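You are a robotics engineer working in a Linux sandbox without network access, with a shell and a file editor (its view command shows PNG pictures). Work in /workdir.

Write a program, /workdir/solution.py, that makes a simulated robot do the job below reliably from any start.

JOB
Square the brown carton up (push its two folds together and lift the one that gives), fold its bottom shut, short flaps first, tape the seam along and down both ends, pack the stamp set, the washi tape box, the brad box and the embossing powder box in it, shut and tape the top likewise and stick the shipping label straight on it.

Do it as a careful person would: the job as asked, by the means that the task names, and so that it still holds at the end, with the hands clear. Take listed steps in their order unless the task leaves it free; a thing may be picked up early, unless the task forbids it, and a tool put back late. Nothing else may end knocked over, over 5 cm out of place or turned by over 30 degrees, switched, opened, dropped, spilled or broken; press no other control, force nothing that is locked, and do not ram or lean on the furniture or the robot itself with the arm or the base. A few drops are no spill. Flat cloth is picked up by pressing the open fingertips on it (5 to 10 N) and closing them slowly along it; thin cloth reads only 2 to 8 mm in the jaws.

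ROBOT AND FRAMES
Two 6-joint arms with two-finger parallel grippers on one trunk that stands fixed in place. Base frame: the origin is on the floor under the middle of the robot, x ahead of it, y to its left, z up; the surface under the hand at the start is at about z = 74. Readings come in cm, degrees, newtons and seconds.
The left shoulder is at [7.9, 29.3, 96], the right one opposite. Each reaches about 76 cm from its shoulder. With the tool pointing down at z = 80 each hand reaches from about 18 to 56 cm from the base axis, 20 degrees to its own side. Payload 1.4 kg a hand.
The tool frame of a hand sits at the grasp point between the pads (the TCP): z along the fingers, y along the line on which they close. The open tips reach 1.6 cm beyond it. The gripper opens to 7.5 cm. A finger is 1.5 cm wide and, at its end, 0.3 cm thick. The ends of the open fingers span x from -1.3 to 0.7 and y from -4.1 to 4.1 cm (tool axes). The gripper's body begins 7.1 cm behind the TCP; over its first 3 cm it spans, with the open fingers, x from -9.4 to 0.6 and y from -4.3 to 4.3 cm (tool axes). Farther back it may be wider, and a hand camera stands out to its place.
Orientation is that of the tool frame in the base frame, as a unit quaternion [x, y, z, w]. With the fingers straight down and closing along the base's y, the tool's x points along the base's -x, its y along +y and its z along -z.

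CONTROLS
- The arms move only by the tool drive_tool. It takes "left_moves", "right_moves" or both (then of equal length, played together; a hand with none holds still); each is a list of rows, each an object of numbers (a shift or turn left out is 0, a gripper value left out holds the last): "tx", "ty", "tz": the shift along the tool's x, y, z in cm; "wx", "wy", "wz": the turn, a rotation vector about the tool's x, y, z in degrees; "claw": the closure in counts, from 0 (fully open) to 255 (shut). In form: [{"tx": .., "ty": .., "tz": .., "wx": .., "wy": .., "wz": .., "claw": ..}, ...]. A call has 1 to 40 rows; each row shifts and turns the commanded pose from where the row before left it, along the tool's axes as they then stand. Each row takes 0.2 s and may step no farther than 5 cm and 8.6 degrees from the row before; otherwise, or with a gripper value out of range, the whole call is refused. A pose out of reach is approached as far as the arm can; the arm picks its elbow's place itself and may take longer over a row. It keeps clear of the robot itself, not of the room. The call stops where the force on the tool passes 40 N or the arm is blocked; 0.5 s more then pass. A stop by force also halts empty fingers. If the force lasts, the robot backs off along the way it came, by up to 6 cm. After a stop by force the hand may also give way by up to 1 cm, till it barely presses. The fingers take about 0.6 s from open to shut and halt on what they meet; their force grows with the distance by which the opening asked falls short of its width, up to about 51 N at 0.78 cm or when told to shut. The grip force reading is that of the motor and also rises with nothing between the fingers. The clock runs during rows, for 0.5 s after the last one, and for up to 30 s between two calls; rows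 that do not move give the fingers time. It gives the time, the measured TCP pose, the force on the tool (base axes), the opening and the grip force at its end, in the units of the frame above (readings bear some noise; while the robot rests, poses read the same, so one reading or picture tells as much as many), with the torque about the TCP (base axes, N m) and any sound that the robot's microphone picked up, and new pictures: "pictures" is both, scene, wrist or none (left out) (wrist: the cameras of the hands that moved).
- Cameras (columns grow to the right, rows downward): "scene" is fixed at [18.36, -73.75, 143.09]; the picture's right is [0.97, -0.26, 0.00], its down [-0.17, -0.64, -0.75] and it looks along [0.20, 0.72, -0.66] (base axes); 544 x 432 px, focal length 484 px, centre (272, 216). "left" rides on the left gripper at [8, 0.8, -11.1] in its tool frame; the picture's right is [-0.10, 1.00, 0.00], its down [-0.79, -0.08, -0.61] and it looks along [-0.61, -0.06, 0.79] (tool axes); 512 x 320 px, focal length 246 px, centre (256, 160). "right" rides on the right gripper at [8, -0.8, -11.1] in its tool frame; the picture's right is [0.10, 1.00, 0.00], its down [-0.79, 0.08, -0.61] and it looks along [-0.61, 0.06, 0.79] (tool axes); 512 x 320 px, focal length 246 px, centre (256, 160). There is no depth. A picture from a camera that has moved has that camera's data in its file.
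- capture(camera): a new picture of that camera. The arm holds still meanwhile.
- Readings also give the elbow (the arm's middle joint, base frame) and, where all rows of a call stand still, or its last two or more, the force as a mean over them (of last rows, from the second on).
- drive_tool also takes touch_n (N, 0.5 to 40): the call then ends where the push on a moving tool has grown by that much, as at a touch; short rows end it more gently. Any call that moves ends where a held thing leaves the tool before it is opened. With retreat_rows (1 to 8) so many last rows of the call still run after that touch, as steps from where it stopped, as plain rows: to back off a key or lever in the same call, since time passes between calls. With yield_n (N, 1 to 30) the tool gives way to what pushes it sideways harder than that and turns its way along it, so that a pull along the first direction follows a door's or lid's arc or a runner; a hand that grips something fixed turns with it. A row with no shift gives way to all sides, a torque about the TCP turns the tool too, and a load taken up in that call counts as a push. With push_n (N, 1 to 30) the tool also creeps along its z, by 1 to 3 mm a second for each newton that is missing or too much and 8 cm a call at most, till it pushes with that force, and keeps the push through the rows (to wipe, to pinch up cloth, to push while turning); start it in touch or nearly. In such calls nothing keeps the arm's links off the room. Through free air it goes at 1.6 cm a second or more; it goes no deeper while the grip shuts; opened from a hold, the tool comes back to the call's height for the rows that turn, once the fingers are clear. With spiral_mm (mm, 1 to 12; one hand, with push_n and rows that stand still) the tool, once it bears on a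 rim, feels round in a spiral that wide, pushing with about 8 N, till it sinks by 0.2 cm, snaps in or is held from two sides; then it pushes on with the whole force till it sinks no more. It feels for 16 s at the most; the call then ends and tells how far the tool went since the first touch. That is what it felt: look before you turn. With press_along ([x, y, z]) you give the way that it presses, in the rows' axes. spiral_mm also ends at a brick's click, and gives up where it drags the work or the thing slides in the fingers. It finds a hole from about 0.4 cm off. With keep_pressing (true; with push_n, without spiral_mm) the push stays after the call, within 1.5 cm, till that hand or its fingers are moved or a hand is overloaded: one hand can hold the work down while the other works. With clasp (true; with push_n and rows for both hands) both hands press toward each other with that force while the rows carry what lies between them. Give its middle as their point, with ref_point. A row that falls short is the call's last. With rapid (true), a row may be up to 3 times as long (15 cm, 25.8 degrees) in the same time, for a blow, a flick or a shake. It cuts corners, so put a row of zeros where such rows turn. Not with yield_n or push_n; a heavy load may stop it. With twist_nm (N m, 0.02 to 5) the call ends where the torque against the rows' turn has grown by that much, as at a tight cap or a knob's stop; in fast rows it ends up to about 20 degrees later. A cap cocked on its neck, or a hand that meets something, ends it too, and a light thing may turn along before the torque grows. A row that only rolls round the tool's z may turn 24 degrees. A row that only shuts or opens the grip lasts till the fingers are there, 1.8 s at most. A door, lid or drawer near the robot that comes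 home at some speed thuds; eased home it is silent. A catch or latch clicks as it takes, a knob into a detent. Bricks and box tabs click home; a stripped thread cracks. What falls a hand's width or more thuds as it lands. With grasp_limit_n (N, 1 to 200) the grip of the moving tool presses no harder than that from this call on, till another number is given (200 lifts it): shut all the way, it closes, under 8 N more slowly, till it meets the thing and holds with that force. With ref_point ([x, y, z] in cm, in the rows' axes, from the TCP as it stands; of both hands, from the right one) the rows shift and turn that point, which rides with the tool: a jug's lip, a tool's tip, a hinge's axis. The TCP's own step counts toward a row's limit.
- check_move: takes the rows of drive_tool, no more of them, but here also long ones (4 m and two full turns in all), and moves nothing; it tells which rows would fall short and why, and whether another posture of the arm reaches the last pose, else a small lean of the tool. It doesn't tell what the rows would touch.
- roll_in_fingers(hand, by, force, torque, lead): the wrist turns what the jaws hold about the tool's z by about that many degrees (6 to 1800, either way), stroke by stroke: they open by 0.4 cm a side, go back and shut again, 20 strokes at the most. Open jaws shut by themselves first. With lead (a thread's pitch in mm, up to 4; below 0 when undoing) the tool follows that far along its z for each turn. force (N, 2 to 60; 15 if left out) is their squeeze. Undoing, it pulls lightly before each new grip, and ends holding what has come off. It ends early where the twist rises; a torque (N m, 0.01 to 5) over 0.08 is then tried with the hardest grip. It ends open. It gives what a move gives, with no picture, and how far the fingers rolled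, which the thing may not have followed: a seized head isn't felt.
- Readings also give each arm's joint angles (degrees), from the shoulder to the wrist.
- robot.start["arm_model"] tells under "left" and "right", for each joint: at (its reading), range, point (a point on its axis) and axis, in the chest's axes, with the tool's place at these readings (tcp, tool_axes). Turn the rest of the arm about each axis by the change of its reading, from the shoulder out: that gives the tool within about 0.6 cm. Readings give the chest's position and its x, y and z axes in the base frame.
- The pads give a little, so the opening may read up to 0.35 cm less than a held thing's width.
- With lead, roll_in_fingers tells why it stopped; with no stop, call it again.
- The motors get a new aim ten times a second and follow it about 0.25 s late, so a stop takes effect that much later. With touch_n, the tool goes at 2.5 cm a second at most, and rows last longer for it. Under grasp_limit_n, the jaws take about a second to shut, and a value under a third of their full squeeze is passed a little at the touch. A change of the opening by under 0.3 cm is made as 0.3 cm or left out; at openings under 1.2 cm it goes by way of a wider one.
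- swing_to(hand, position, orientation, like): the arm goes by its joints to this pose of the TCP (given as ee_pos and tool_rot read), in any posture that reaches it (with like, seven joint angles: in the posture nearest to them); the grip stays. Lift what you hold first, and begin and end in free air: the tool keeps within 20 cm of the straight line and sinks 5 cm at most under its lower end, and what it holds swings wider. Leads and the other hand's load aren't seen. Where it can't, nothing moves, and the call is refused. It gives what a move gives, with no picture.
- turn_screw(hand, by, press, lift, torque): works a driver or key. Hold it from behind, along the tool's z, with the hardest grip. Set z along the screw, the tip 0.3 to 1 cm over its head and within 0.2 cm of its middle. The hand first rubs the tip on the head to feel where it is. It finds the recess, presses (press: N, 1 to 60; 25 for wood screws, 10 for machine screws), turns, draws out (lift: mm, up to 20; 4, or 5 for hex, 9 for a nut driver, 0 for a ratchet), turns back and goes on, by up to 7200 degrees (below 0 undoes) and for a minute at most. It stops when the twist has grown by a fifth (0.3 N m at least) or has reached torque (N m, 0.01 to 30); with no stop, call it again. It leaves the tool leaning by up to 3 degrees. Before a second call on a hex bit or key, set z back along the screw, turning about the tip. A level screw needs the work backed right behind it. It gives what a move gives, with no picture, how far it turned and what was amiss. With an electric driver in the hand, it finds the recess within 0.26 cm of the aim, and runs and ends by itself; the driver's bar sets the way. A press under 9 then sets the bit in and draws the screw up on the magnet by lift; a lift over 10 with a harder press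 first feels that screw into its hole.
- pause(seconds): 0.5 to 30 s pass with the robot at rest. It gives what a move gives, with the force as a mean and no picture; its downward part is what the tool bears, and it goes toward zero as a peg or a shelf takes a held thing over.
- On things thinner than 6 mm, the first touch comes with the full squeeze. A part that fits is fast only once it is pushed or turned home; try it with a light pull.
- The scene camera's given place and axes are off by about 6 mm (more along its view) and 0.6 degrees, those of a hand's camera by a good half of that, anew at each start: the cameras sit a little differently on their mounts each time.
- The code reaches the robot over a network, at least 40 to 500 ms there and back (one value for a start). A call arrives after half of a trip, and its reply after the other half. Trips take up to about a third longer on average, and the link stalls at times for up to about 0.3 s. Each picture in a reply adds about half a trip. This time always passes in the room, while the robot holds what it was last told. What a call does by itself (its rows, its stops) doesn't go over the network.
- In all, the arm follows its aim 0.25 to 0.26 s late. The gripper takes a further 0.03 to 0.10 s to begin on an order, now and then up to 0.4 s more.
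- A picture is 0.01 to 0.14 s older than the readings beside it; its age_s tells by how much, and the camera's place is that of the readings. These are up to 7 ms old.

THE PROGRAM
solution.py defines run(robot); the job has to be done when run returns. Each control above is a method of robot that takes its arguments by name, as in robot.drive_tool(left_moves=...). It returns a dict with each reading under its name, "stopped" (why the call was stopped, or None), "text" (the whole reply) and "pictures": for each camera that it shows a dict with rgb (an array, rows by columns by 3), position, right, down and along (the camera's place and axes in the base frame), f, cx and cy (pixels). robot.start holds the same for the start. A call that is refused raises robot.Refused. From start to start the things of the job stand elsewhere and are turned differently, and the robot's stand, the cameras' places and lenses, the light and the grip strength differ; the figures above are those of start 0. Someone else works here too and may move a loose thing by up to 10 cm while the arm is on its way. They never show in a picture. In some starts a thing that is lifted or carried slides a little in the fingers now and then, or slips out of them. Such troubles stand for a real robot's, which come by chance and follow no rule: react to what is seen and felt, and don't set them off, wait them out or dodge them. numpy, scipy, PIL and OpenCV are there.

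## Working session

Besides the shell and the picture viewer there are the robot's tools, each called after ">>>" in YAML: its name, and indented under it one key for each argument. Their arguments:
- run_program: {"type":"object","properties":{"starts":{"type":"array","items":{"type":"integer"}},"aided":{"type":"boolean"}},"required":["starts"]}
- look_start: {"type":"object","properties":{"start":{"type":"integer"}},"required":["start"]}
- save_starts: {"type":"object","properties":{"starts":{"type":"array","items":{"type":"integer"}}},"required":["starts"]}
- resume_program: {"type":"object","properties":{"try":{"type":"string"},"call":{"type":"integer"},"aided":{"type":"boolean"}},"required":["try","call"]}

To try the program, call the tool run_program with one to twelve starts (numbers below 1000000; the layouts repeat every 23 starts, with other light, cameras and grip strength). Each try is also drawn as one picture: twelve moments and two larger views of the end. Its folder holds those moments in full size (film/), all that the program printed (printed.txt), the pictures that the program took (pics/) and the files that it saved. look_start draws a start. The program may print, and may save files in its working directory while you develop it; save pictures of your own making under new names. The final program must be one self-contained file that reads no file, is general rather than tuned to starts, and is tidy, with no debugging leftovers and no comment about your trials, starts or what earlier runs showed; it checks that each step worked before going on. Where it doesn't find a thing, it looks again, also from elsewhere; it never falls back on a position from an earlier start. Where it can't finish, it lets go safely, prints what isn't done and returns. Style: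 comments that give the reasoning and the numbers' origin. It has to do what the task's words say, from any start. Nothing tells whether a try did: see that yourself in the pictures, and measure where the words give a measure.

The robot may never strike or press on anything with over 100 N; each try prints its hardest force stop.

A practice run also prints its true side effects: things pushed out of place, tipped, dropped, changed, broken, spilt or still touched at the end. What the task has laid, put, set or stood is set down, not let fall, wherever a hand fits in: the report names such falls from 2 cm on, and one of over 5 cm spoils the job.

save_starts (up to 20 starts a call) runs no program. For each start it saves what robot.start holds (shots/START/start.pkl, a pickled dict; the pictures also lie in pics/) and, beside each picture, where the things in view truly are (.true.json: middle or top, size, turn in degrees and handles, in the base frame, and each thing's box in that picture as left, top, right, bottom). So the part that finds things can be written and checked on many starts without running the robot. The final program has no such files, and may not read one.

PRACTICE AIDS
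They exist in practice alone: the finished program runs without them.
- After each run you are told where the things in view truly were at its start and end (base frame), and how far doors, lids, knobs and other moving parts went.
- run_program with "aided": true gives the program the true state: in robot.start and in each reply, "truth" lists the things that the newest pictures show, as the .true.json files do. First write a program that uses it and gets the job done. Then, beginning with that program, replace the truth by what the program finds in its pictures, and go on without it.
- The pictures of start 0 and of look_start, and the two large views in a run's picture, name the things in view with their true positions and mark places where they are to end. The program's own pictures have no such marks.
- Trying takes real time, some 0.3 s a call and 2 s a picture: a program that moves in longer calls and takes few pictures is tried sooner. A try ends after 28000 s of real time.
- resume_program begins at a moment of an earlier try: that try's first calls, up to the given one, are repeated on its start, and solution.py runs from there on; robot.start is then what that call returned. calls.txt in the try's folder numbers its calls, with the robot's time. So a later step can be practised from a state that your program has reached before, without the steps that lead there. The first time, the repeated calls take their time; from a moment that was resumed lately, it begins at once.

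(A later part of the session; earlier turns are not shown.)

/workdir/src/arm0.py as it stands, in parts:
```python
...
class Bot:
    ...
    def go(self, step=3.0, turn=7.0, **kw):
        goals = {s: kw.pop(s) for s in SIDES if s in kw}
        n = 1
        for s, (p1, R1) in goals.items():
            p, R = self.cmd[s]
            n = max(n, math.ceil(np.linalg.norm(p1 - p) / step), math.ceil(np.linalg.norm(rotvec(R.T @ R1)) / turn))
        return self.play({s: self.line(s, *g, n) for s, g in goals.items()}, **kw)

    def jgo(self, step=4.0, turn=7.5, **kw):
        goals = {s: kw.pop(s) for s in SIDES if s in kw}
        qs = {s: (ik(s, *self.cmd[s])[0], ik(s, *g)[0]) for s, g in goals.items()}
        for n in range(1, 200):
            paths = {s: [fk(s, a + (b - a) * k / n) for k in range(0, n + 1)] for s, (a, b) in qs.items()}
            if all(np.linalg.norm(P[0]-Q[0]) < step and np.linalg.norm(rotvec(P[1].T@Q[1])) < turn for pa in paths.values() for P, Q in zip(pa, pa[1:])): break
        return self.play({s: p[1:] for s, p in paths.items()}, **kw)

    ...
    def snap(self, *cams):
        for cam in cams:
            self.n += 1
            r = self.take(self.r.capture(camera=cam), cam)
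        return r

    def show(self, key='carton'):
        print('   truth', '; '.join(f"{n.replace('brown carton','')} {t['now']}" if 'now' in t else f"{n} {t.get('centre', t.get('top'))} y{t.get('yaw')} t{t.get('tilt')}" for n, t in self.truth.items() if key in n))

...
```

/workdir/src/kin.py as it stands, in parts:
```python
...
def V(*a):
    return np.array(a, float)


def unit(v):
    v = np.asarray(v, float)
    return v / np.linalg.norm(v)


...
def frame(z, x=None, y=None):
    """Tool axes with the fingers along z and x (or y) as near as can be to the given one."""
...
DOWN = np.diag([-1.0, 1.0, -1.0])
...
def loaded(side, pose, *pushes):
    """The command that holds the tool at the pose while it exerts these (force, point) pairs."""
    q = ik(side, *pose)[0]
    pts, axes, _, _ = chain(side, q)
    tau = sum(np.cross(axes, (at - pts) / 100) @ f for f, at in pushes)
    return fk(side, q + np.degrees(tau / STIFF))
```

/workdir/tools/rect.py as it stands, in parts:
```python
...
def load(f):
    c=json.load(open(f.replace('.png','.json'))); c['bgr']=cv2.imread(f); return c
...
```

>>> run_program:
  starts: [12]
  aided: true

```text
start 12: the program ran to its end; ended at 55 s after 34 calls; force stops 0; side effects: tape gun is still touched; picture: runs/014_start12/film.png
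truly, at the start (base frame, cm): stamp set middle [26.4, 1.6, 75.5], turned 79.0 degrees; brown carton inside top [37.5, -16.2, 81.3], turned -100.0 degrees; washi tape box middle [36.7, 8.0, 75.9], turned -7.0 degrees; brad box middle [33.9, -0.9, 75.2], turned 102.0 degrees; embossing powder box middle [45.9, 2.7, 75.7], turned -2.0 degrees; shipping label middle [56.2, 6.6, 81.5], turned -93.0 degrees; brown carton left bottom flap middle [34.4, -12.5, 74.8], turned to 0.0 degrees (shut 90.0, open 0.0); brown carton front bottom flap middle [33.4, -15.4, 74.2], turned to 0.0 degrees (shut 90.0, open 0.0); brown carton back bottom flap middle [30.9, -29.2, 75.1], turned to 0.0 degrees (shut 90.0, open 0.0); brown carton left wall middle [42.2, -14.0, 74.8], turned to 2.0 degrees (shut 90.0, open 0.0); brown carton right bottom flap middle [30.7, -32.2, 74.4], turned to -0.0 degrees (shut 90.0, open 0.0); brown carton back wall middle [39.1, -30.7, 75.1], turned to 178.0 degrees (shut 90.0, open 0.0); brown carton right wall middle [38.6, -33.7, 74.4], turned to 2.0 degrees (shut 90.0, open 0.0); brown carton left top flap middle [50.1, -15.4, 74.8], turned to 0.0 degrees (shut 90.0, open 0.0); brown carton front top flap middle [49.9, -18.5, 74.2], turned to 0.0 degrees (shut 90.0, open 0.0); brown carton back top flap middle [47.4, -32.2, 75.1], turned to 0.0 degrees (shut 90.0, open 0.0)
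truly, at the end (base frame, cm): brown carton middle [41.7, -16.9, 74.2], turned -100.0 degrees; stamp set middle [26.4, 1.6, 75.5], turned 79.0 degrees; brown carton inside top [37.5, -16.2, 81.3], turned -100.0 degrees; washi tape box middle [36.7, 8.0, 75.9], turned -7.0 degrees; brad box middle [33.9, -0.9, 75.2], turned 102.0 degrees; embossing powder box middle [45.9, 2.7, 75.7], turned -2.0 degrees; shipping label middle [56.2, 6.6, 81.5], turned -93.0 degrees; red tape gun middle [44.6, -13.9, 92.9], turned -92.0 degrees; brown carton left wall middle [42.2, -14.0, 74.8], turned to 2.0 degrees (shut 90.0, open 0.0); brown carton left top flap middle [50.1, -15.4, 74.8], turned to 0.2 degrees (shut 90.0, open 0.0); label feeder middle [58.8, 6.5, 77.7], turned -93.0 degrees; brown carton left bottom flap middle [34.4, -12.5, 74.8], turned to 0.0 degrees (shut 90.0, open 0.0); brown carton front top flap middle [49.9, -18.4, 74.2], turned to 0.1 degrees (shut 90.0, open 0.0); brown carton front bottom flap middle [33.4, -15.4, 74.2], turned to -0.0 degrees (shut 90.0, open 0.0); brown carton back wall middle [39.1, -30.7, 75.1], turned to 178.0 degrees (shut 90.0, open 0.0); brown carton back top flap middle [47.4, -32.2, 75.0], turned to 0.4 degrees (shut 90.0, open 0.0)
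truly, parts that move: brown carton left bottom flap turns from 90 (shut) to 0 (open) degrees: 0 at the start, 0 to 0 on the way, 0 at the end; brown carton front bottom flap turns from 90 (shut) to 0 (open) degrees: 0 at the start, 0 to 0 on the way, -0 at the end; brown carton back bottom flap turns from 90 (shut) to 0 (open) degrees: 0 at the start, 0 to 0 on the way, 0 at the end; brown carton left wall turns from 90 (shut) to 0 (open) degrees: 2 at the start, 2 to 2 on the way, 2 at the end; brown carton right bottom flap turns from 90 (shut) to 0 (open) degrees: -0 at the start, -0 to -0 on the way, -0 at the end; brown carton back wall turns from 90 (shut) to 0 (open) degrees: 178 at the start, 178 to 178 on the way, 178 at the end; brown carton right wall turns from 90 (shut) to 0 (open) degrees: 2 at the start, 2 to 2 on the way, 2 at the end; brown carton left top flap turns from 90 (shut) to 0 (open) degrees: 0 at the start, 0 to 0.2 on the way, 0.2 at the end
[0.1 3.7 1.3] F [0.1, -0.6, -1.7] w 2.19 q [ 37   2 137 -25 134 -14]
#28 r t 49.5 cmd [ 43.4 -16.6  92.6] err [ 0.91 -0.09  2.28] [ 0.1 -3.8 -1. ] F [0.0, 0.9, 4.4] w 2.19 q [ 37   4 138 -27 134 -13]
#30 r t 52.4 cmd [44.2 -5.7 93.8] err [ 0.41 -3.16  1.29] [-5.  -2.2 -5.8] F [-3.1, -6.8, 3.5] w 2.19 q [ 46  14 125 -20 143  -3]
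#32 r t 54.8 cmd [ 44.8  -8.9 100.4] err [-0.58 -0.22 -3.57] [-1.7  4.5  0.9] F [-1.4, -2.7, -5.2] w 2.19 q [ 47  12 121 -11 144  -6]
['stamp set', 'brown carton inside', 'washi tape box', 'brad box', 'embossing powder box', 'shipping label', 'brown carton left bottom flap', 'brown carton front bottom flap', 'brown carton back bottom flap', 'brown carton left wall', 'brown carton right bottom flap', 'brown carton back wall', 'brown carton right wall', 'brown carton left top flap', 'brown carton front top flap', 'brown carton back top flap', 'red tape gun', 'brown carton right top flap', 'folded purple t-shirt', 'label feeder', 'carton leaflet', 'brown carton']
```

```bash
cd /workdir && cat runs/014_start12/printed.txt | cut -c1-220 | head -50; ls runs/014_start12/pics | grep png; cat tools/mont.py
```

```text
#1 l t 5.0 cmd [30. 30. 98.] err [-0.01  0.24 -0.54] [0.2 1.  0. ] F [0.3, 1.2, -0.7] w 7.51 q [  0   4 102  75  90   0]
#1 r t 5.0 cmd [ 37.  -54.6  85.5] err [-0.03 -0.05  0.62] [-1.   0.2  0.7] F [1.1, -1.0, 1.3] w 7.51 q [-52  23 111  39  72 111]
#3 r t 7.0 cmd [ 37.  -54.6  76.5] err [ 0.07 -0.35  0.53] [-0.8  0.3  0.4] F [0.9, 1.2, 1.0] w 7.51 q [-52  36 116  21  72 111]
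#4 r t 8.2 cmd [ 37.  -54.6  76.5] err [ 0.2  -0.56  0.46] [-1.1 -0.2 -0.3] F [1.4, 0.0, -0.5] w 2.19 q [-52  36 116  20  72 111]
   truth red tape gun [41.8, -50.9, 76.9] y19.0 t0
#6 r t 10.7 cmd [ 38.4 -54.7  93.6] err [-1.37 -0.02 -2.85] [ 0.2  6.  -0.5] F [0.3, 0.2, -5.0] w 2.19 q [-52  19 104  50  72 111]
   truth red tape gun [41.5, -50.6, 90.5] y19.0 t2
[ 39.1 -30.7  75.1]
#8 r t 15.9 cmd [ 45.5 -33.8 105.6] err [-0.81 -0.28 -3.42] [ 1.4  7.3 -1.2] F [2.0, -0.5, -3.9] w 2.19 q [-16 -17 137 -10  68  14]
#9 l t 18.7 cmd [45.  -4.6 87.6] err [0.03 0.14 0.38] [ 0.3 -0.1  0.5] F [-4.9, 2.2, -0.3] w 7.51 q [ 31  56  51  56  52 -16]
#11 r t 22.1 cmd [ 45.  -40.3  90.8] err [-0.47 -0.   -1.57] [-0.   3.3 -1.1] F [-0.3, -0.3, -1.7] w 2.19 q [-35  20 146 -55  42  31]
#12 r t 24.1 cmd [ 44.6 -41.4  87.6] err [0.09 0.68 1.33] [ 3.5 -0.8  1.4] F [-1.0, -0.2, 6.3] w 2.19 q [-35  21 146 -57  43  28]
#14 r t 27.0 cmd [ 43.4 -31.4  86.6] err [ 1.46 -0.69  2.7 ] [-0.9 -6.1 -0.2] F [-0.4, -1.1, 5.5] w 2.19 q [-20  18 155 -69  55  34]
#16 r t 29.3 cmd [ 45.3 -32.2  93.9] err [-1.06  0.09 -3.03] [-0.   5.4 -0.5] F [2.0, 0.6, -7.4] w 2.19 q [-21  10 155 -57  56  37]
#19 r t 32.9 cmd [ 45.9 -27.  100.6] err [-1.28 -0.12 -3.15] [-0.   7.   0.2] F [0.3, -1.1, -3.3] w 2.19 q [  6 -15 147 -23  96   2]
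#20 r t 37.5 cmd [ 41.9 -27.7  91.9] err [2.23 0.57 4.31] [ 3.1 -9.2 -0.2] F [-2.4, -0.3, 6.5] w 2.19 q [  7 -14 148 -23  96   2]
#22 r t 40.3 cmd [ 42.4 -18.1  92.8] err [1.62 0.72 3.01] [ 4.1 -6.6 -0.6] F [-0.5, -2.0, 2.7] w 2.19 q [ 25  -8 144 -24 109  12]
#24 r t 43.2 cmd [ 45.6 -18.8 102.9] err [-1.28 -0.03 -4.29] [-2.   7.4  1.2] F [-0.6, -0.7, -6.2] w 2.19 q [ 24 -11 139 -16 112   9]
#27 r t 46.4 cmd [ 45.1 -16.8  98.1] err [-0.52  0.12 -1.81] [0.1 3.7 1.3] F [0.1, -0.6, -1.7] w 2.19 q [ 37   2 137 -25 134 -14]
#28 r t 49.5 cmd [ 43.4 -16.6  92.6] err [ 0.91 -0.09  2.28] [ 0.1 -3.8 -1. ] F [0.0, 0.9, 4.4] w 2.19 q [ 37   4 138 -27 134 -13]
#30 r t 52.4 cmd [44.2 -5.7 93.8] err [ 0.41 -3.16  1.29] [-5.  -2.2 -5.8] F [-3.1, -6.8, 3.5] w 2.19 q [ 46  14 125 -20 143  -3]
#32 r t 54.8 cmd [ 44.8  -8.9 100.4] err [-0.58 -0.22 -3.57] [-1.7  4.5  0.9] F [-1.4, -2.7, -5.2] w 2.19 q [ 47  12 121 -11 144  -6]
['stamp set', 'brown carton inside', 'washi tape box', 'brad box', 'embossing powder box', 'shipping label', 'brown carton left bottom flap', 'brown carton front bottom flap', 'brown carton back bottom flap', 'brown cart
                                                                                                                                                                                                                            
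000_left.png
000_right.png
000_scene.png
003_right.png
006_right.png
009_scene.png
017_left.png
019_left.png
022_left.png
027_left.png
030_left.png
032_left.png
037_left.png
040_left.png
042_left.png
043_scene.png
import sys, cv2, numpy as np
# mont.py out scale cols files...
out=sys.argv[1]; s=float(sys.argv[2]); cols=int(sys.argv[3]); fs=sys.argv[4:]
ims=[cv2.imread(f) for f in fs]
ims=[cv2.resize(i,None,fx=s,fy=s,interpolation=cv2.INTER_CUBIC if s>1 else cv2.INTER_AREA) for i in ims]
h=max(i.shape[0] for i in ims); w=max(i.shape[1] for i in ims)
rows=(len(ims)+cols-1)//cols
M=np.zeros((rows*h,cols*w,3),np.uint8)
for k,i in enumerate(ims):
    r,c=divmod(k,cols); M[r*h:r*h+i.shape[0],c*w:c*w+i.shape[1]]=i
    t='/'.join(fs[k].split('/')[-3:]).replace('pics/','').replace('.png','')
    cv2.putText(M,t[-34:],(c*w+3,r*h+12),0,0.42,(0,255,255),1)
cv2.imwrite(out,M)
```

View /workdir/runs/014_start12/film.png

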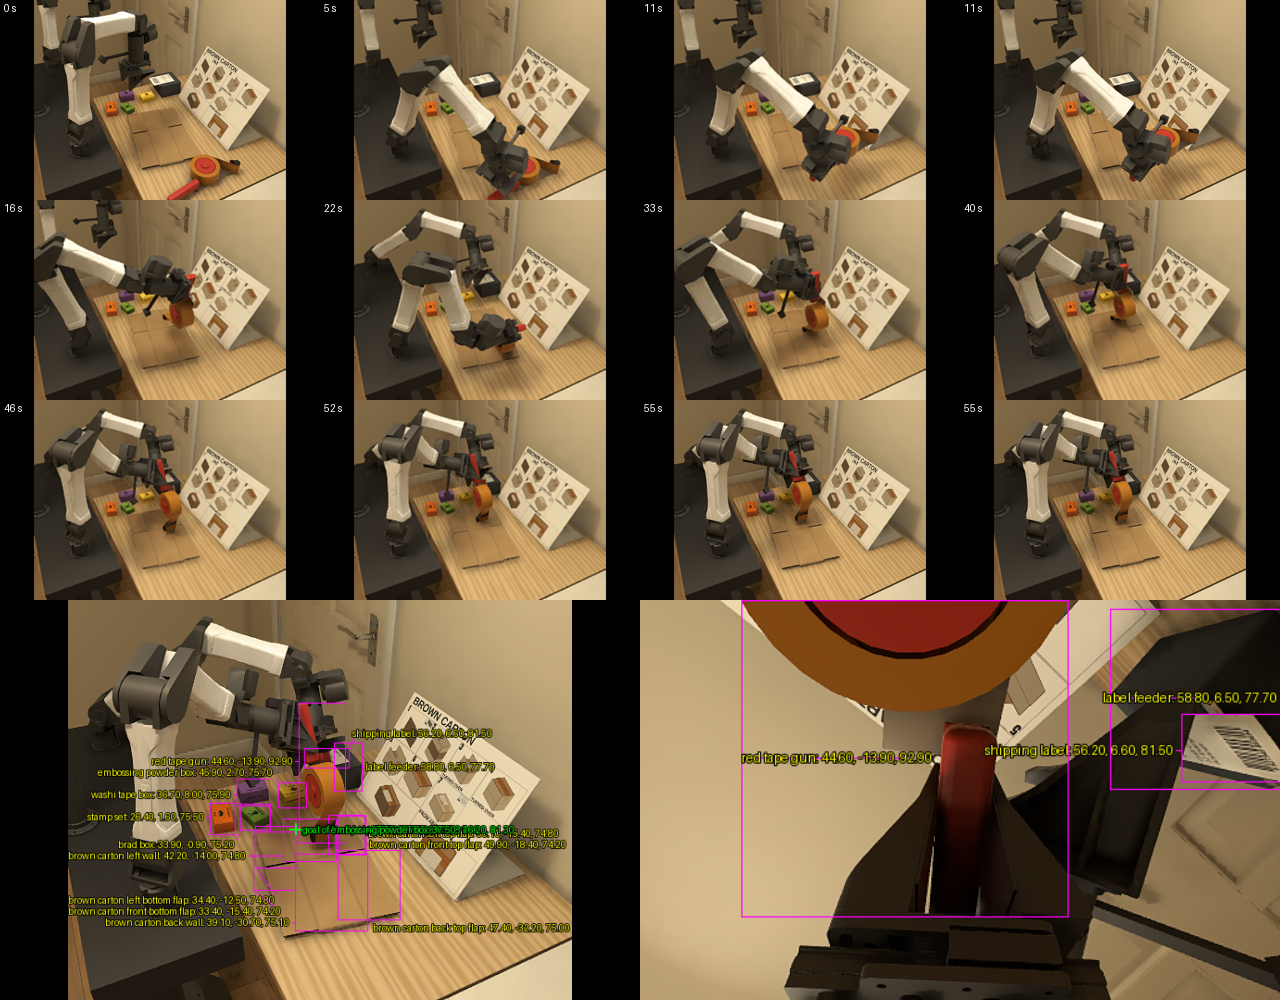

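```bash
cd /workdir && P=runs/014_start12/pics; python tools/mont.py v/m.png 1 3 $P/017_left.png $P/019_left.png $P/022_left.png $P/027_left.png $P/030_left.png $P/032_left.png $P/037_left.png $P/040_left.png $P/042_left.png
```

```text
(no output)
```

View /workdir/v/m.png

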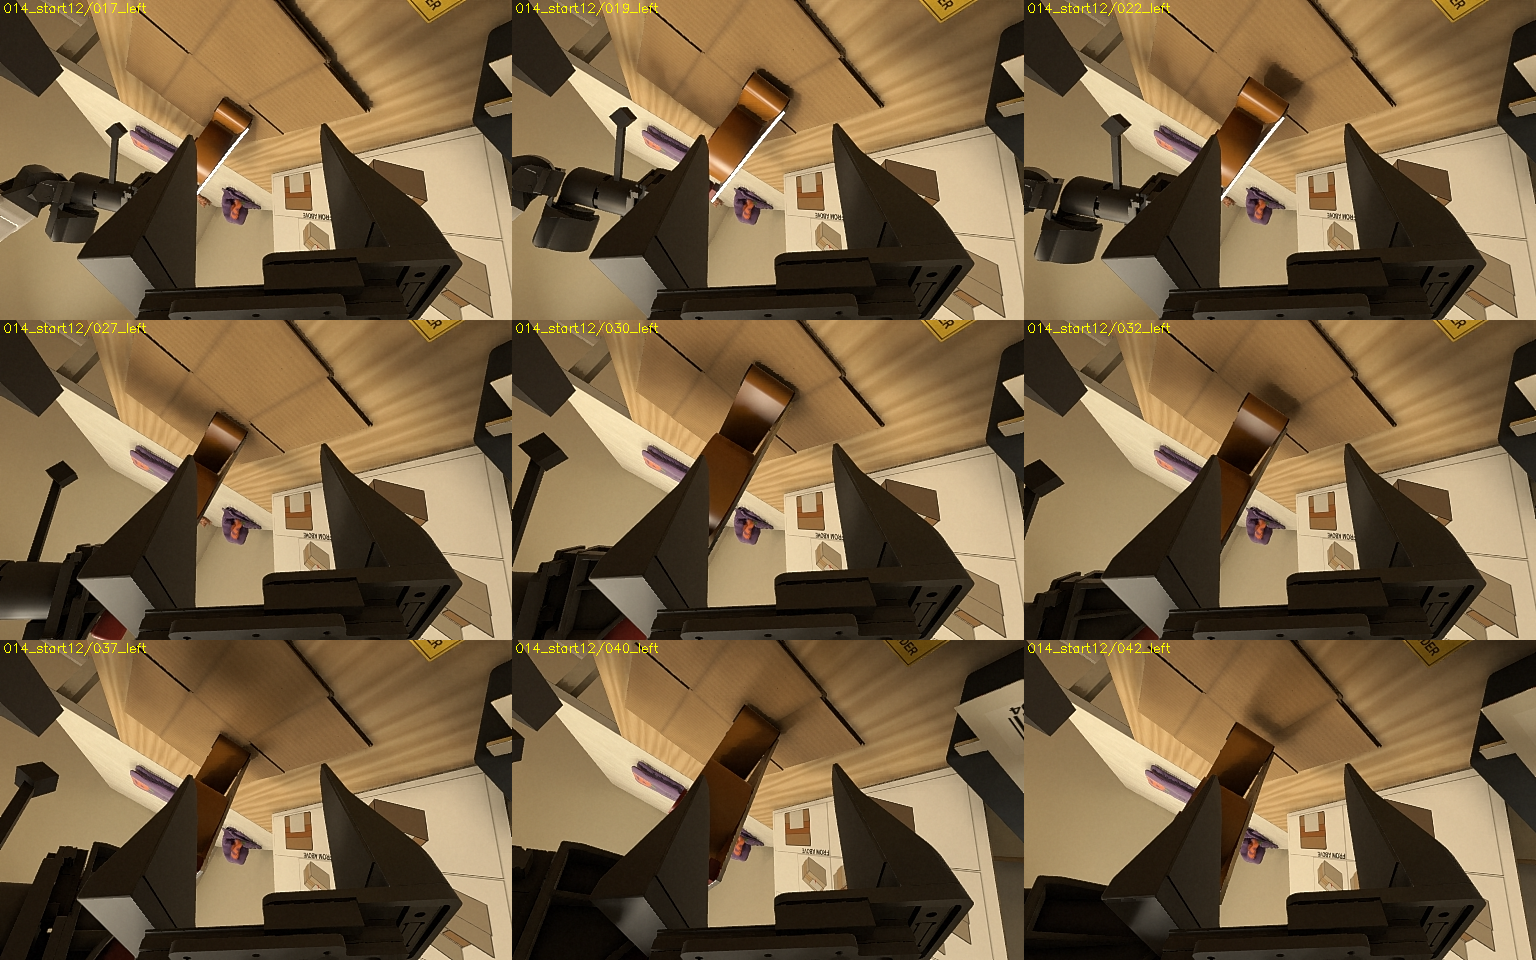

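```bash
cd /workdir && ls exp; for f in exp/e3.py exp/e4.py; do echo "== $f"; cat $f; done; cut -c1-200 runs/009_start16/printed.txt | head -40; python - <<'E'
import json
t=json.load(open('shots/16/pics/000_scene.true.json'))
for x in (t if isinstance(t,list) else t['things']): print(json.dumps(x)[:330])
E
```

```text
e1.py
e2.py
e3.py
e4.py
e5.py
e6.py
== exp/e3.py

def main(b):
    c=b.truth['brown carton']; C=V(*c['centre']); C[2]=74; a=np.radians(c['yaw']); d=V(np.cos(a),np.sin(a),0); e=np.cross(Z,d)
    print(C,d,e)
    R0=frame(-Z,x=-e)
    def tip(p,R): return (p-1.6*R[:,2]+0.3*R[:,0],R)
    Lf=C-10*d; Rf=C+24*d
    b.jgo(left=tip(Lf-2*d+8*Z,R0), right=tip(Rf+2*d+8*Z,R0), claw=255)
    b.snap('left','right','scene')
    b.go(left=tip(Lf-2*d+1*Z,R0), right=tip(Rf+2*d+1*Z,R0), step=1.5)
    b.go(left=tip(Lf-2*d-0.5*Z,R0), right=tip(Rf+2*d-0.3*Z,R0), step=0.5)
    b.snap('left','right')
    b.go(left=tip(Lf+2*d-0.5*Z,R0), right=tip(Rf-2*d-0.0*Z,R0), step=0.5)
    b.show('wall')
    b.snap('left','right')
    for th in (10,20,35,50,65,80,90,100):
        t=np.radians(th)
        tl=max(0,th-50)*0.8
        RL=rot(e,-tl)@R0 if np.dot(rot(e,-10)@-Z,d)>0 else rot(e,tl)@R0
        RR=rot(e,tl*0.5)@R0 if np.dot(rot(e,-10)@-Z,d)>0 else rot(e,-tl*0.5)@R0
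        b.go(left=tip(Lf+2*d-0.5*Z,RL), right=tip(C+10*d+14*np.cos(t)*d+14*np.sin(t)*Z-2*d,RR), step=0.7,turn=3)
        b.snap('scene')
        b.show('wall'); print('   ',b.truth['brown carton'])
    p,R=b.cmd['right']; pl,Rl=b.cmd['left']
    b.go(right=(p+10*d,R),left=(pl-3*d+2*Z,Rl),step=1); b.snap('scene'); b.show('wall')
    b.r.pause(seconds=5); b.snap('scene','left','right'); b.show()
== exp/e4.py

def main(b):
    def loc():
        c=b.truth['brown carton']; C=V(*c['centre']); C[2]=74; a=np.radians(c['yaw']); d=V(np.cos(a),np.sin(a),0); return C,d,np.cross(Z,d)
    C,d,e=loc()
    def tip(p,R): return (p-1.6*R[:,2]+0.3*R[:,0],R)
    def tilt(t): return frame(-Z*np.cos(np.radians(t))+d*np.sin(np.radians(t))+0.5*e*(t>0),x=-e)
    def P(s,p,R,f): return loaded(s,tip(p,R),(f,p))
    Lf=C-10*d; Rf=C+24*d
    b.jgo(left=tip(Lf-2*d+8*Z,tilt(20)), right=tip(Rf+2*d+8*Z,tilt(-20)), claw=255)
    for tl,tr,hr in ((20,20,0),(35,45,0),(35,45,0.7),(45,60,0.5),(20,60,0)):
        print('TILT',tl,tr,hr)
        RL,RR=tilt(tl),tilt(-tr)
        b.go(left=tip(Lf-1.2*d+2*Z,RL), right=tip(Rf+1.2*d+2*Z,RR), step=1.5,quiet=True)
        b.go(left=P('left',Lf-1.2*d,RL,-4*Z), right=P('right',Rf+1.2*d+hr*Z,RR,-3*Z), step=0.7,quiet=True)
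        for F in (4,18):
            b.go(left=P('left',Lf-.1*d,RL,-4*Z+F*d), right=P('right',Rf+.1*d+hr*Z,RR,-2*Z-F*d), step=1,turn=3,quiet=F<5)
        b.snap('left','right'); b.show('right wall')
        for h in (3,):
            b.go(left=P('left',Lf-.3*d,RL,-4*Z+F*d), right=P('right',Rf+.3*d+h*Z,RR,F*h/34*Z-F*d), step=.5,turn=3)
            b.snap('left','right'); b.show('right wall'); print(b.truth['brown carton']['centre'],b.truth['brown carton']['tilt'])
        if b.truth['brown carton right wall']['now']>3: break
        b.go(left=P('left',Lf-.3*d,RL,-4*Z+5*d), right=P('right',Rf+.3*d,RR,-3*Z-5*d), step=1,turn=3,quiet=True)
        b.go(left=tip(Lf-1.5*d+.5*Z,RL), right=tip(Rf+1.5*d+.5*Z,RR), step=1.5,quiet=True)
        b.snap('left'); C,d,e=loc();Lf=C-10*d; Rf=C+24*d
#1 l t 4.3 cmd [53.6 -3.9 83.2] err [0.04 0.37 0.37] [ 0.4 -0.6  0.2] F [3.8, -1.9, -0.6] w 0.0 q [30 63 46 43 74 11]
#1 r t 4.3 cmd [ 35.9 -38.6  83.5] err [0.21 0.13 0.21] [-0.6 -0.2 -0. ] F [2.4, -0.3, 0.4] w 0.0 q [-26  25 110  44  70   2]
TILT 20 20 0
#5 l t 13.2 cmd [ 43.2 -13.5  75.5] err [8.76 8.51 0.21] [ 11.2 -10.9  11.3] F [1.5, 20.5, 6.0] w 0.0 q [32 69 51 32 73 12]
#5 r t 13.2 cmd [ 39.5 -30.9  77.9] err [-2.16 -4.99 -2.17] [-13.2   5.3  -0.8] F [-7.5, -14.3, 1.0] w 0.0 q [-23  37 115  26  67   5]
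   truth  right wall 2.0
#8 l t 16.9 cmd [ 43.3 -13.4  75.5] err [8.7  8.33 0.25] [ 11.2 -11.   11.3] F [7.1, 17.7, 6.2] w 0.0 q [32 69 51 32 73 12]
#8 r t 16.9 cmd [ 39.6 -30.8  81.6] err [-2.22 -4.97 -3.01] [-14.1   5.8  -0.9] F [-4.6, -12.4, -1.1] w 0.0 q [-23  32 114  32  67   5]
   truth  right wall 2.0
[49.0, -14.6, 75.0] 5
TILT 35 45 0
#17 l t 31.9 cmd [ 43.9 -11.3  75.2] err [8.64 6.69 0.44] [  7.1 -11.   11.2] F [4.1, 18.3, 6.1] w 0.0 q [27 71 54 26 57 16]
#17 r t 31.9 cmd [ 37.9 -32.2  77.7] err [-0.55 -4.05 -2.41] [-11.4   1.4  -0.4] F [-5.5, -14.6, 0.0] w 0.0 q [-33  46 112  28  44  -8]
   truth  right wall 2.0
#20 l t 35.8 cmd [ 44.  -11.2  75.2] err [8.56 6.47 0.43] [  7.1 -11.1  11.1] F [3.8, 17.3, 6.0] w 0.0 q [27 71 53 26 57 16]
#20 r t 35.8 cmd [ 38.1 -32.1  81.8] err [-0.96 -3.95 -3.3 ] [-12.1   2.5  -0.3] F [-7.4, -13.5, 0.6] w 0.0 q [-33  41 112  34  42  -7]
   truth  right wall 2.0
[49.1, -14.6, 75.1] 6
TILT 35 45 0.7
#29 l t 50.3 cmd [ 43.9 -11.5  75.1] err [8.76 6.71 0.56] [  7.3 -11.5  11.1] F [9.0, 16.8, 5.7] w 0.0 q [27 72 50 28 57 15]
#29 r t 50.3 cmd [ 37.5 -32.2  78.4] err [-0.93 -3.79 -2.63] [-10.8   2.3  -0.3] F [-7.8, -14.6, 0.2] w 0.0 q [-33  44 114  28  44  -7]
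   truth  right wall 2.0
#32 l t 53.8 cmd [ 44.  -11.3  75.1] err [8.67 6.54 0.52] [  7.3 -11.5  10.9] F [2.7, 18.4, 6.6] w 0.0 q [27 73 50 29 57 15]
#32 r t 53.8 cmd [ 37.8 -32.1  81.8] err [-0.88 -3.66 -3.02] [-11.5   2.3  -0.3] F [-5.0, -12.3, -0.4] w 0.0 q [-33  40 114  32  42  -6]
   truth  right wall 14.9
[49.2, -14.7, 74.2] 0
                                                                                                                                                                                                        
{"name": "brown carton", "centre": [48.6, -15.3, 74.2], "size": [20.0, 9.6, 0.4], "yaw": -118.0, "tilt": 0, "foot_top_z": [74.0, 74.3]}
{"name": "stamp set", "centre": [40.2, 1.9, 75.5], "size": [7.8, 4.8, 3.0], "yaw": -114.0, "tilt": 0, "foot_top_z": [74.0, 77.0], "box": [197, 209, 221, 240]}
{"name": "brown carton inside", "top": [44.8, -13.3, 81.3], "size": [18.8, 12.8], "yaw": -118.0}
{"name": "washi tape box", "centre": [37.3, 11.6, 75.9], "size": [7.2, 4.6, 3.8], "yaw": 2.0, "tilt": 0, "foot_top_z": [74.0, 77.8], "box": [168, 193, 203, 217]}
{"name": "brad box", "centre": [53.1, 1.6, 75.2], "size": [6.4, 4.2, 2.4], "yaw": -144.0, "tilt": 0, "foot_top_z": [74.0, 76.4], "box": [246, 199, 275, 227]}
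{"name": "embossing powder box", "centre": [52.2, 10.7, 75.7], "size": [6.8, 4.4, 3.4], "yaw": -10.0, "tilt": 0, "foot_top_z": [74.0, 77.4], "box": [229, 178, 259, 202]}
{"name": "shipping label", "centre": [64.6, 6.6, 81.5], "size": [7.6, 11.4, 0.0], "yaw": -85.0, "tilt": 0, "foot_top_z": [81.4, 81.6], "box": [269, 156, 323, 185]}
{"name": "brown carton back bottom flap", "centre": [34.6, -23.8, 75.1], "handles": [[30.7, -25.4, 75.1]], "moves": "turns", "axis": [-0.47, -0.88, 0.0], "pivot": [37.8, -25.4, 75.1], "now": 0.0, "shut_open": [90.0, 0.0], "box": [196, 274, 245, 351]}
{"name": "brown carton right bottom flap", "centre": [33.6, -26.6, 74.4], "handles": [[32.2, -23.4, 74.3]], "moves": "turns", "axis": [0.47, 0.88, -0.03], "pivot": [36.7, -28.3, 74.4], "now": -0.0, "shut_open": [90.0, 0.0], "box": [199, 348, 232, 352]}
{"name": "brown carton front bottom flap", "centre": [41.1, -11.4, 74.2], "handles": [[40.2, -7.3, 74.2]], "moves": "turns", "axis": [0.47, 0.88, 0.0], "pivot": [44.3, -13.1, 74.2], "now": 0.0, "shut_open": [90.0, 0.0], "box": [214, 233, 245, 276]}
{"name": "brown carton left bottom flap", "centre": [42.9, -8.9, 74.8], "handles": [[39.4, -9.6, 74.9]], "moves": "turns", "axis": [-0.47, -0.88, 0.03], "pivot": [46.1, -10.6, 74.8], "now": 0.0, "shut_open": [90.0, 0.0], "box": [215, 232, 255, 275]}
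{"name": "brown carton back wall", "centre": [42.1, -27.7, 75.1], "moves": "turns", "axis": [-0.88, 0.47, 0.0], "pivot": [37.4, -36.5, 74.9], "now": 178.0, "shut_open": [90.0, 0.0], "box": [232, 275, 291, 357]}
{"name": "brown carton right wall", "centre": [40.6, -30.4, 74.4], "moves": "turns", "axis": [-0.88, 0.47, 0.0], "pivot": [43.9, -24.2, 74.3], "now": 2.0, "shut_open": [90.0, 0.0], "box": [235, 353, 281, 358]}
{"name": "brown carton left wall", "centre": [50.0, -12.6, 74.8], "moves": "turns", "axis": [-0.88, 0.47, 0.0], "pivot": [46.7, -18.8, 74.9], "now": 2.0, "shut_open": [90.0, 0.0], "box": [248, 233, 293, 278]}
{"name": "brown carton back top flap", "centre": [49.5, -31.6, 75.1], "handles": [[51.9, -32.9, 75.1]], "moves": "turns", "axis": [0.47, 0.88, 0.0], "pivot": [46.3, -29.9, 75.1], "now": 0.0, "shut_open": [90.0, 0.0], "box": [283, 280, 323, 358]}
{"name": "brown carton right top flap", "centre": [47.7, -34.1, 74.4], "handles": [[50.1, -35.3, 74.4]], "moves": "turns", "axis": [-0.47, -0.88, 0.03], "pivot": [44.6, -32.4, 74.4], "now": -0.0, "shut_open": [90.0, 0.0], "box": [284, 355, 318, 359]}
```

```bash
cd /workdir && cat > tools/maps.py <<'E'
import json, glob, numpy as np, cv2
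def things(n):
    T={}
    for f in glob.glob(f'shots/{n}/pics/*.true.json'):
        t=json.load(open(f))
        for x in (t if isinstance(t,list) else t['things']): T[x['name']]=x
    return T
if __name__=='__main__':
    s=2.4; W=int(130*s); H=int(80*s)
    M=np.full((H*5,W*5,3),255,np.uint8)
    names=set()
    for n in range(23):
        T=things(n); names|=set(T)
        im=np.full((H,W,3),245,np.uint8)
        def px(p): return (int((50-p[1])*s),int((88-p[0])*s))
        def box(c,sz,yaw,col,th=-1):
            a=np.radians(yaw); u=np.array([np.cos(a),np.sin(a)]); v=np.array([-u[1],u[0]]); c=np.array(c[:2])
            P=np.array([px(c+i*u*sz[0]/2+j*v*sz[1]/2) for i,j in((1,1),(1,-1),(-1,-1),(-1,1))])
            cv2.fillPoly(im,[P],col) if th<0 else cv2.polylines(im,[P],True,col,th)
        for y in (30,-30):
            for r in (18,56): cv2.circle(im,px((6,y)),int(r*s),(200,200,200),1)
        for k,t in T.items():
            if 'size' not in t or 'centre' not in t: continue
            col={'stamp':(0,128,255),'washi':(200,0,160),'brad':(0,180,0),'embos':(0,220,220),'label f':(60,60,60),'shipp':(255,200,200),'red t':(0,0,220),'carton l':(180,180,180)}
            c=[v for q,v in col.items() if k.startswith(q)]
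            if k=='brown carton':
                a=np.radians(t['yaw']); box(np.array(t['centre'][:2])+7*np.array([np.cos(a),np.sin(a)]),(34,24),t['yaw'],(90,140,190))
            else: box(t['centre'],t['size'],t['yaw'],c[0] if c else (255,0,0),-1 if c and not k.startswith(('red','shipp')) else 1)
        cv2.putText(im,str(n),(3,12),0,.45,(0,0,0),1); cv2.rectangle(im,(0,0),(W-1,H-1),(0,0,0),1)
        r,c=divmod(n,5); M[r*H:(r+1)*H,c*W:(c+1)*W]=im
        g=lambda k:(T[k]['centre'][:2],T[k]['yaw']) if k in T else None
        print(n,'carton',g('brown carton'),'gun',g('red tape gun'),'leaf',g('carton leaflet'),'label',g('shipping label'))
    cv2.imwrite('v/maps.png',M); print(sorted(n for n in names if 'brown' not in n))
E
python tools/maps.py
```

```text
0 carton ([32.0, -8.2], -81.0) gun None leaf None label ([56.9, 12.6], -93.0)
1 carton ([38.0, -20.5], -72.0) gun None leaf None label ([51.1, 5.9], -92.0)
2 carton None gun ([37.4, -46.9], 10.0) leaf ([65.8, -18.4], -91.0) label ([53.1, 12.2], -93.0)
3 carton ([29.2, -9.0], -62.0) gun ([37.4, -41.9], 10.0) leaf None label ([51.9, 16.1], -87.0)
4 carton ([47.5, -17.9], -93.0) gun None leaf None label ([71.3, 7.1], -84.0)
5 carton ([42.5, -20.8], -90.0) gun ([47.4, -56.9], 10.0) leaf None label ([61.0, 1.2], -90.0)
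6 carton ([32.3, -4.4], -80.0) gun None leaf None label ([57.8, 22.3], -94.0)
7 carton None gun None leaf None label ([61.0, 6.2], -90.0)
8 carton ([45.9, -22.0], -80.0) gun None leaf None label ([65.8, 2.5], -93.0)
9 carton ([52.9, -17.0], -89.0) gun None leaf None label ([66.5, 7.7], -89.0)
10 carton ([47.1, -4.6], -81.0) gun None leaf None label ([65.6, 17.2], -92.0)
11 carton ([40.1, -17.9], -75.0) gun ([52.4, -51.9], 10.0) leaf None label ([62.2, 6.6], -95.0)
12 carton None gun None leaf None label ([56.2, 6.6], -93.0)
13 carton ([36.8, -6.3], -91.0) gun None leaf None label ([56.2, 17.2], -87.0)
14 carton ([45.3, -21.1], -90.0) gun ([47.4, -56.8], 10.0) leaf None label ([61.0, 1.3], -90.0)
15 carton ([47.5, -0.7], -90.0) gun ([52.4, -36.8], 10.0) leaf None label ([66.0, 21.3], -90.0)
16 carton ([48.6, -15.3], -118.0) gun None leaf None label ([64.6, 6.6], -85.0)
17 carton ([46.3, -11.8], -80.0) gun ([52.4, -46.9], 10.0) leaf None label ([69.5, 12.0], -87.0)
18 carton ([45.9, -21.1], -88.0) gun ([47.4, -56.8], 10.0) leaf None label ([63.9, 2.0], -90.0)
19 carton None gun None leaf None label ([61.0, 6.2], -90.0)
20 carton ([48.1, -7.0], -91.0) gun None leaf None label ([63.6, 16.5], -90.0)
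21 carton ([40.6, -6.4], -80.0) gun None leaf None label ([69.9, 17.0], -82.0)
22 carton None gun None leaf None label ([66.0, 16.2], -90.0)
['brad box', 'carton leaflet', 'embossing powder box', 'label feeder', 'red tape gun', 'shipping label', 'stamp set', 'washi tape box']
```

View /workdir/v/maps.png

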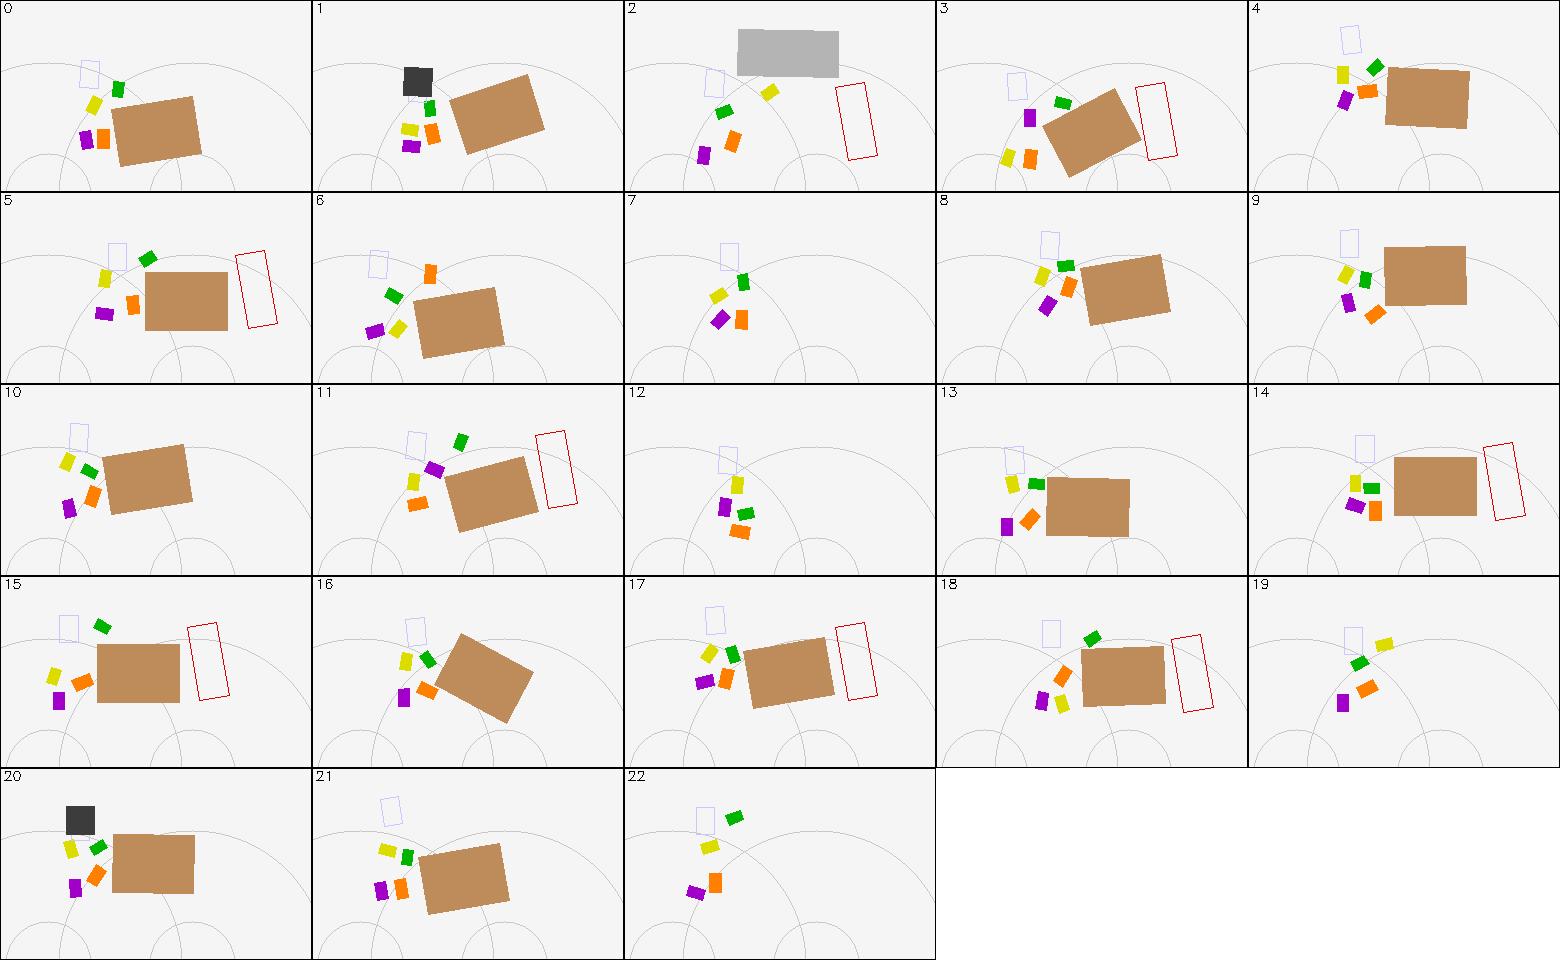

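```bash
cd /workdir && cat > exp/e7.py <<'E'

def main(b):
    b.jgo(left=(V(32,14,98),DOWN),right=(V(34,-24,98),DOWN)); b.snap('right','left')
    def loc():
        c=b.truth['brown carton']; C=V(*c['centre']); C[2]=74; a=np.radians(c['yaw']); d=V(np.cos(a),np.sin(a),0); return C,d,np.cross(Z,d)
    C,d,e=loc()
    def tilt(t): return frame(-Z*np.cos(np.radians(t))+d*np.sin(np.radians(t)),x=-e)
    RL,RR=tilt(35),tilt(-45)
    def PL(p,f=V(0,0,0)): return loaded('left',(p-RL@V(-.3,-.3,1.6),RL),(f,p))
    def PR(p,f=V(0,0,0)): return loaded('right',(p-RR@V(-.3,.6,1.6),RR),(f,p))
    Lf=C-10*d+.35*Z
    def Rf(th): t=np.radians(th); return C+10*d+.35*Z+14*(np.cos(t)*d+np.sin(t)*Z)
    b.jgo(left=PL(Lf-1.2*d+8*Z), right=PR(Rf(2)+1.2*d+8*Z), claw={'left':255,'right':232})
    b.go(left=PL(Lf-1.2*d+1.5*Z), right=PR(Rf(2)+1.2*d+1.5*Z), step=1.5)
    b.go(left=PL(Lf-1.2*d,-4*Z), right=PR(Rf(2)+1.2*d,-4*Z), step=.7)
    b.snap('left','right')
    for F in (4,15):
        b.go(left=PL(Lf,-4*Z+F*d), right=PR(Rf(2),-3*Z-F*d), step=1,turn=3)
    b.snap('left','right'); b.show('right wall')
    b.go(left=PL(Lf,-4*Z+F*d), right=PR(Rf(12),-F*d+F*.09*Z), step=.5,turn=3)
    b.snap('left','right'); b.show('right wall')
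    if b.truth['brown carton right wall']['now']<3: return
    def push(th,F):
        u=unit(Rf(th)-Lf)
        b.go(left=PL(Lf,-3*Z+F*u[:]*V(1,1,0)), right=PR(Rf(th),-F*u), step=1,turn=3)
    push(20,6); b.snap('scene'); b.show('right wall')
    for ths in ((30,45,60),(70,80,90),(100,110)):
        for th in ths:
            push(th,4); b.snap('right'); b.show('right wall')
        th=ths[-1]
        b.go(right=PR(Rf(th)+6*d+2*Z),step=1); b.snap('scene','right'); b.show('right wall')
        b.r.pause(seconds=5); b.snap('right'); b.show('right wall'); print(b.truth['brown carton'])
        now=b.truth['brown carton right wall']['now']
        b.go(right=PR(Rf(now)+2*d+.5*Z),step=1,quiet=True)
        b.go(right=PR(Rf(now)),step=1,quiet=True)
    b.snap('scene')
E
cat src/kin.py src/arm0.py exp/e7.py > solution.py; cat tools/dry.py | head -40
```

```text
# dry run of solution.py with perfect following; prints IK margins
import sys,pickle,json,os
sys.path.insert(0,'/workdir'); os.makedirs('/tmp/dry',exist_ok=True); os.chdir('/tmp/dry')
import solution as S, numpy as np
n=sys.argv[1]
class Fake:
    class Refused(Exception): pass
    def __init__(s):
        s.start=pickle.load(open(f'/workdir/shots/{n}/start.pkl','rb'))
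        T={}
        for c in ('scene','left','right'):
            for t in json.load(open(f'/workdir/shots/{n}/pics/000_{c}.true.json'))['things']: T[t['name']]=t
        s.start['truth']=list(T.values()); s.d=dict(s.start); s.d['text']=''; s.d.pop('pictures')
    def drive_tool(s,**k):
        for h in S.SIDES:
            p=np.array(s.d[h+'_ee_pos']); R=S.Ro.from_quat(s.d[h+'_tool_rot']).as_matrix()
            for r in k.get(h+'_moves',[]):
                p=p+R@[r.get(a,0) for a in('tx','ty','tz')]; R=R@S.from_rotvec([r.get(a,0) for a in('wx','wy','wz')])
            s.d[h+'_ee_pos']=list(p); s.d[h+'_tool_rot']=list(S.Ro.from_matrix(R).as_quat()); s.d[h+'_joint angles']=list(np.insert(S.ik(h,p,R)[0],2,0))
        return dict(s.d)
    def capture(s,**k): return dict(s.d)
    pause=capture
S.run(Fake())
```

>>> run_program:
  starts: [0]
  aided: true

```text
start 0: the program ran to its end; ended at 12 s after 13 calls; force stops 1, the hardest at 40 N; side effects: order box back is still touched; picture: runs/015_start0/film.png
truly, at the start (base frame, cm): brown carton middle [32.0, -8.2, 74.2], turned -81.0 degrees; stamp set middle [30.0, 6.8, 75.5], turned 0.0 degrees; brown carton inside top [27.8, -8.9, 81.3], turned -81.0 degrees; washi tape box middle [29.7, 13.8, 75.9], turned -170.0 degrees; brad box middle [50.7, 0.7, 75.2], turned -5.0 degrees; embossing powder box middle [44.0, 10.8, 75.7], turned 153.0 degrees; shipping label middle [56.9, 12.6, 81.5], turned -93.0 degrees; brown carton left wall middle [31.5, -5.3, 74.8], turned to 2.0 degrees (shut 90.0, open 0.0); brown carton back wall middle [34.3, -22.0, 75.1], turned to 178.0 degrees (shut 90.0, open 0.0); brown carton front bottom flap middle [23.7, -9.6, 74.2], turned to 0.0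 degrees (shut 90.0, open 0.0); brown carton left bottom flap middle [23.6, -6.6, 74.8], turned to 0.0 degrees (shut 90.0, open 0.0); brown carton back bottom flap middle [26.0, -23.4, 75.1], turned to 0.0 degrees (shut 90.0, open 0.0); brown carton front top flap middle [40.3, -6.9, 74.2], turned to 0.0 degrees (shut 90.0, open 0.0); brown carton left top flap middle [39.4, -4.0, 74.8], turned to 0.0 degrees (shut 90.0, open 0.0); brown carton right wall middle [34.8, -25.0, 74.4], turned to 2.0 degrees (shut 90.0, open 0.0); brown carton back top flap middle [42.6, -20.7, 75.1], turned to 0.0 degrees (shut 90.0, open 0.0)
truly, at the end (base frame, cm): brown carton middle [31.8, -6.7, 74.2], turned -81.0 degrees; stamp set middle [30.0, 6.7, 75.5], turned 1.0 degrees; brown carton inside top [27.7, -7.3, 81.3], turned -81.0 degrees; washi tape box middle [29.7, 13.8, 75.9], turned -170.0 degrees; brad box middle [50.7, 0.7, 75.2], turned -5.0 degrees; embossing powder box middle [44.0, 10.8, 75.7], turned 153.0 degrees; shipping label middle [56.9, 12.6, 81.5], turned -93.0 degrees; brown carton left wall middle [31.4, -3.7, 74.8], turned to 2.0 degrees (shut 90.0, open 0.0); brown carton right wall middle [34.4, -23.5, 74.4], turned to 2.0 degrees (shut 90.0, open 0.0); brown carton left bottom flap middle [23.5, -4.9, 74.8], turned to 0.0 degrees (shut 90.0, open 0.0); brown carton left top flap middle [39.3, -2.5, 74.8], turned to 0.0 degrees (shut 90.0, open 0.0); brown carton back wall middle [33.9, -20.5, 75.1], turned to 178.0 degrees (shut 90.0, open 0.0); brown carton right bottom flap middle [26.5, -24.7, 74.4], turned to -0.0 degrees (shut 90.0, open 0.0); brown carton front bottom flap middle [23.6, -8.0, 74.2], turned to 0.0 degrees (shut 90.0, open 0.0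); brown carton right top flap middle [42.3, -22.3, 74.4], turned to -0.0 degrees (shut 90.0, open 0.0); brown carton back bottom flap middle [25.6, -21.8, 75.1], turned to 0.0 degrees (shut 90.0, open 0.0)
truly, parts that move: brown carton left wall turns from 90 (shut) to 0 (open) degrees: 2 at the start, 2 to 2 on the way, 2 at the end; brown carton back wall turns from 90 (shut) to 0 (open) degrees: 178 at the start, 178 to 178 on the way, 178 at the end; brown carton front bottom flap turns from 90 (shut) to 0 (open) degrees: 0 at the start, 0 to 0 on the way, 0 at the end; brown carton left bottom flap turns from 90 (shut) to 0 (open) degrees: 0 at the start, 0 to 0 on the way, 0 at the end; brown carton back bottom flap turns from 90 (shut) to 0 (open) degrees: 0 at the start, 0 to 0 on the way, 0 at the end; brown carton front top flap turns from 90 (shut) to 0 (open) degrees: 0 at the start, 0 to 0 on the way, 0 at the end; brown carton left top flap turns from 90 (shut) to 0 (open) degrees: 0 at the start, 0 to 0 on the way, 0 at the end; brown carton right wall turns from 90 (shut) to 0 (open) degrees: 2 at the start, 2 to 2 on the way, 2 at the end
 0.2] F [-2.2, 1.4, 0.4] w 0.75 q [-23  45  88  74  54 -42]
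#5 l t 5.8 cmd [29.8  4.  77. ] err [0.35 0.06 0.21] [ 0.6 -0.7  0.4] F [-0.5, -0.1, 1.5] w 0.0 q [ 31  29 133  -6  65  46]
#5 r t 5.8 cmd [ 35.9 -34.7  77. ] err [ 0.18 -0.17  0.35] [-0.8 -0.3  0.2] F [0.0, 0.1, 1.0] w 0.75 q [-23  53  89  65  54 -42]
#6 l t 7.5 cmd [29.1  5.1 74.3] err [ 1.26 -1.88  2.21] [-5.5 -3.  -1. ] F [-0.8, 0.1, 7.8] w 0.0 q [ 31  32 133 -12  63  46]
#6 r t 7.5 cmd [ 36.2 -35.4  74.2] err [0.12 0.47 2.05] [ 1.7  0.2 -0.5] F [-2.5, 1.0, 8.7] w 0.81 q [-23  55  89  63  54 -43]
#9 l t 9.5 cmd [30.2  2.3 75.4] err [-0.06 -0.17  0.4 ] [-1.   0.1 -0.6] F [-1.8, 1.7, 1.2] w 0.0 q [ 33  34 131 -12  64  47]
#9 r t 9.5 cmd [ 35.3 -32.5  75.2] err [ 1.07 -0.82  1.1 ] [-0.1 -2.6 -0.7] F [1.1, -3.5, 6.6] w 0.75 q [-22  54  91  61  51 -41]
   >> ['stopped in row 5 (right hand): the force on the tool passed its limit at 40 N (the readings are from after the stop); the commanded pose is now the measured one']
ABORT
```

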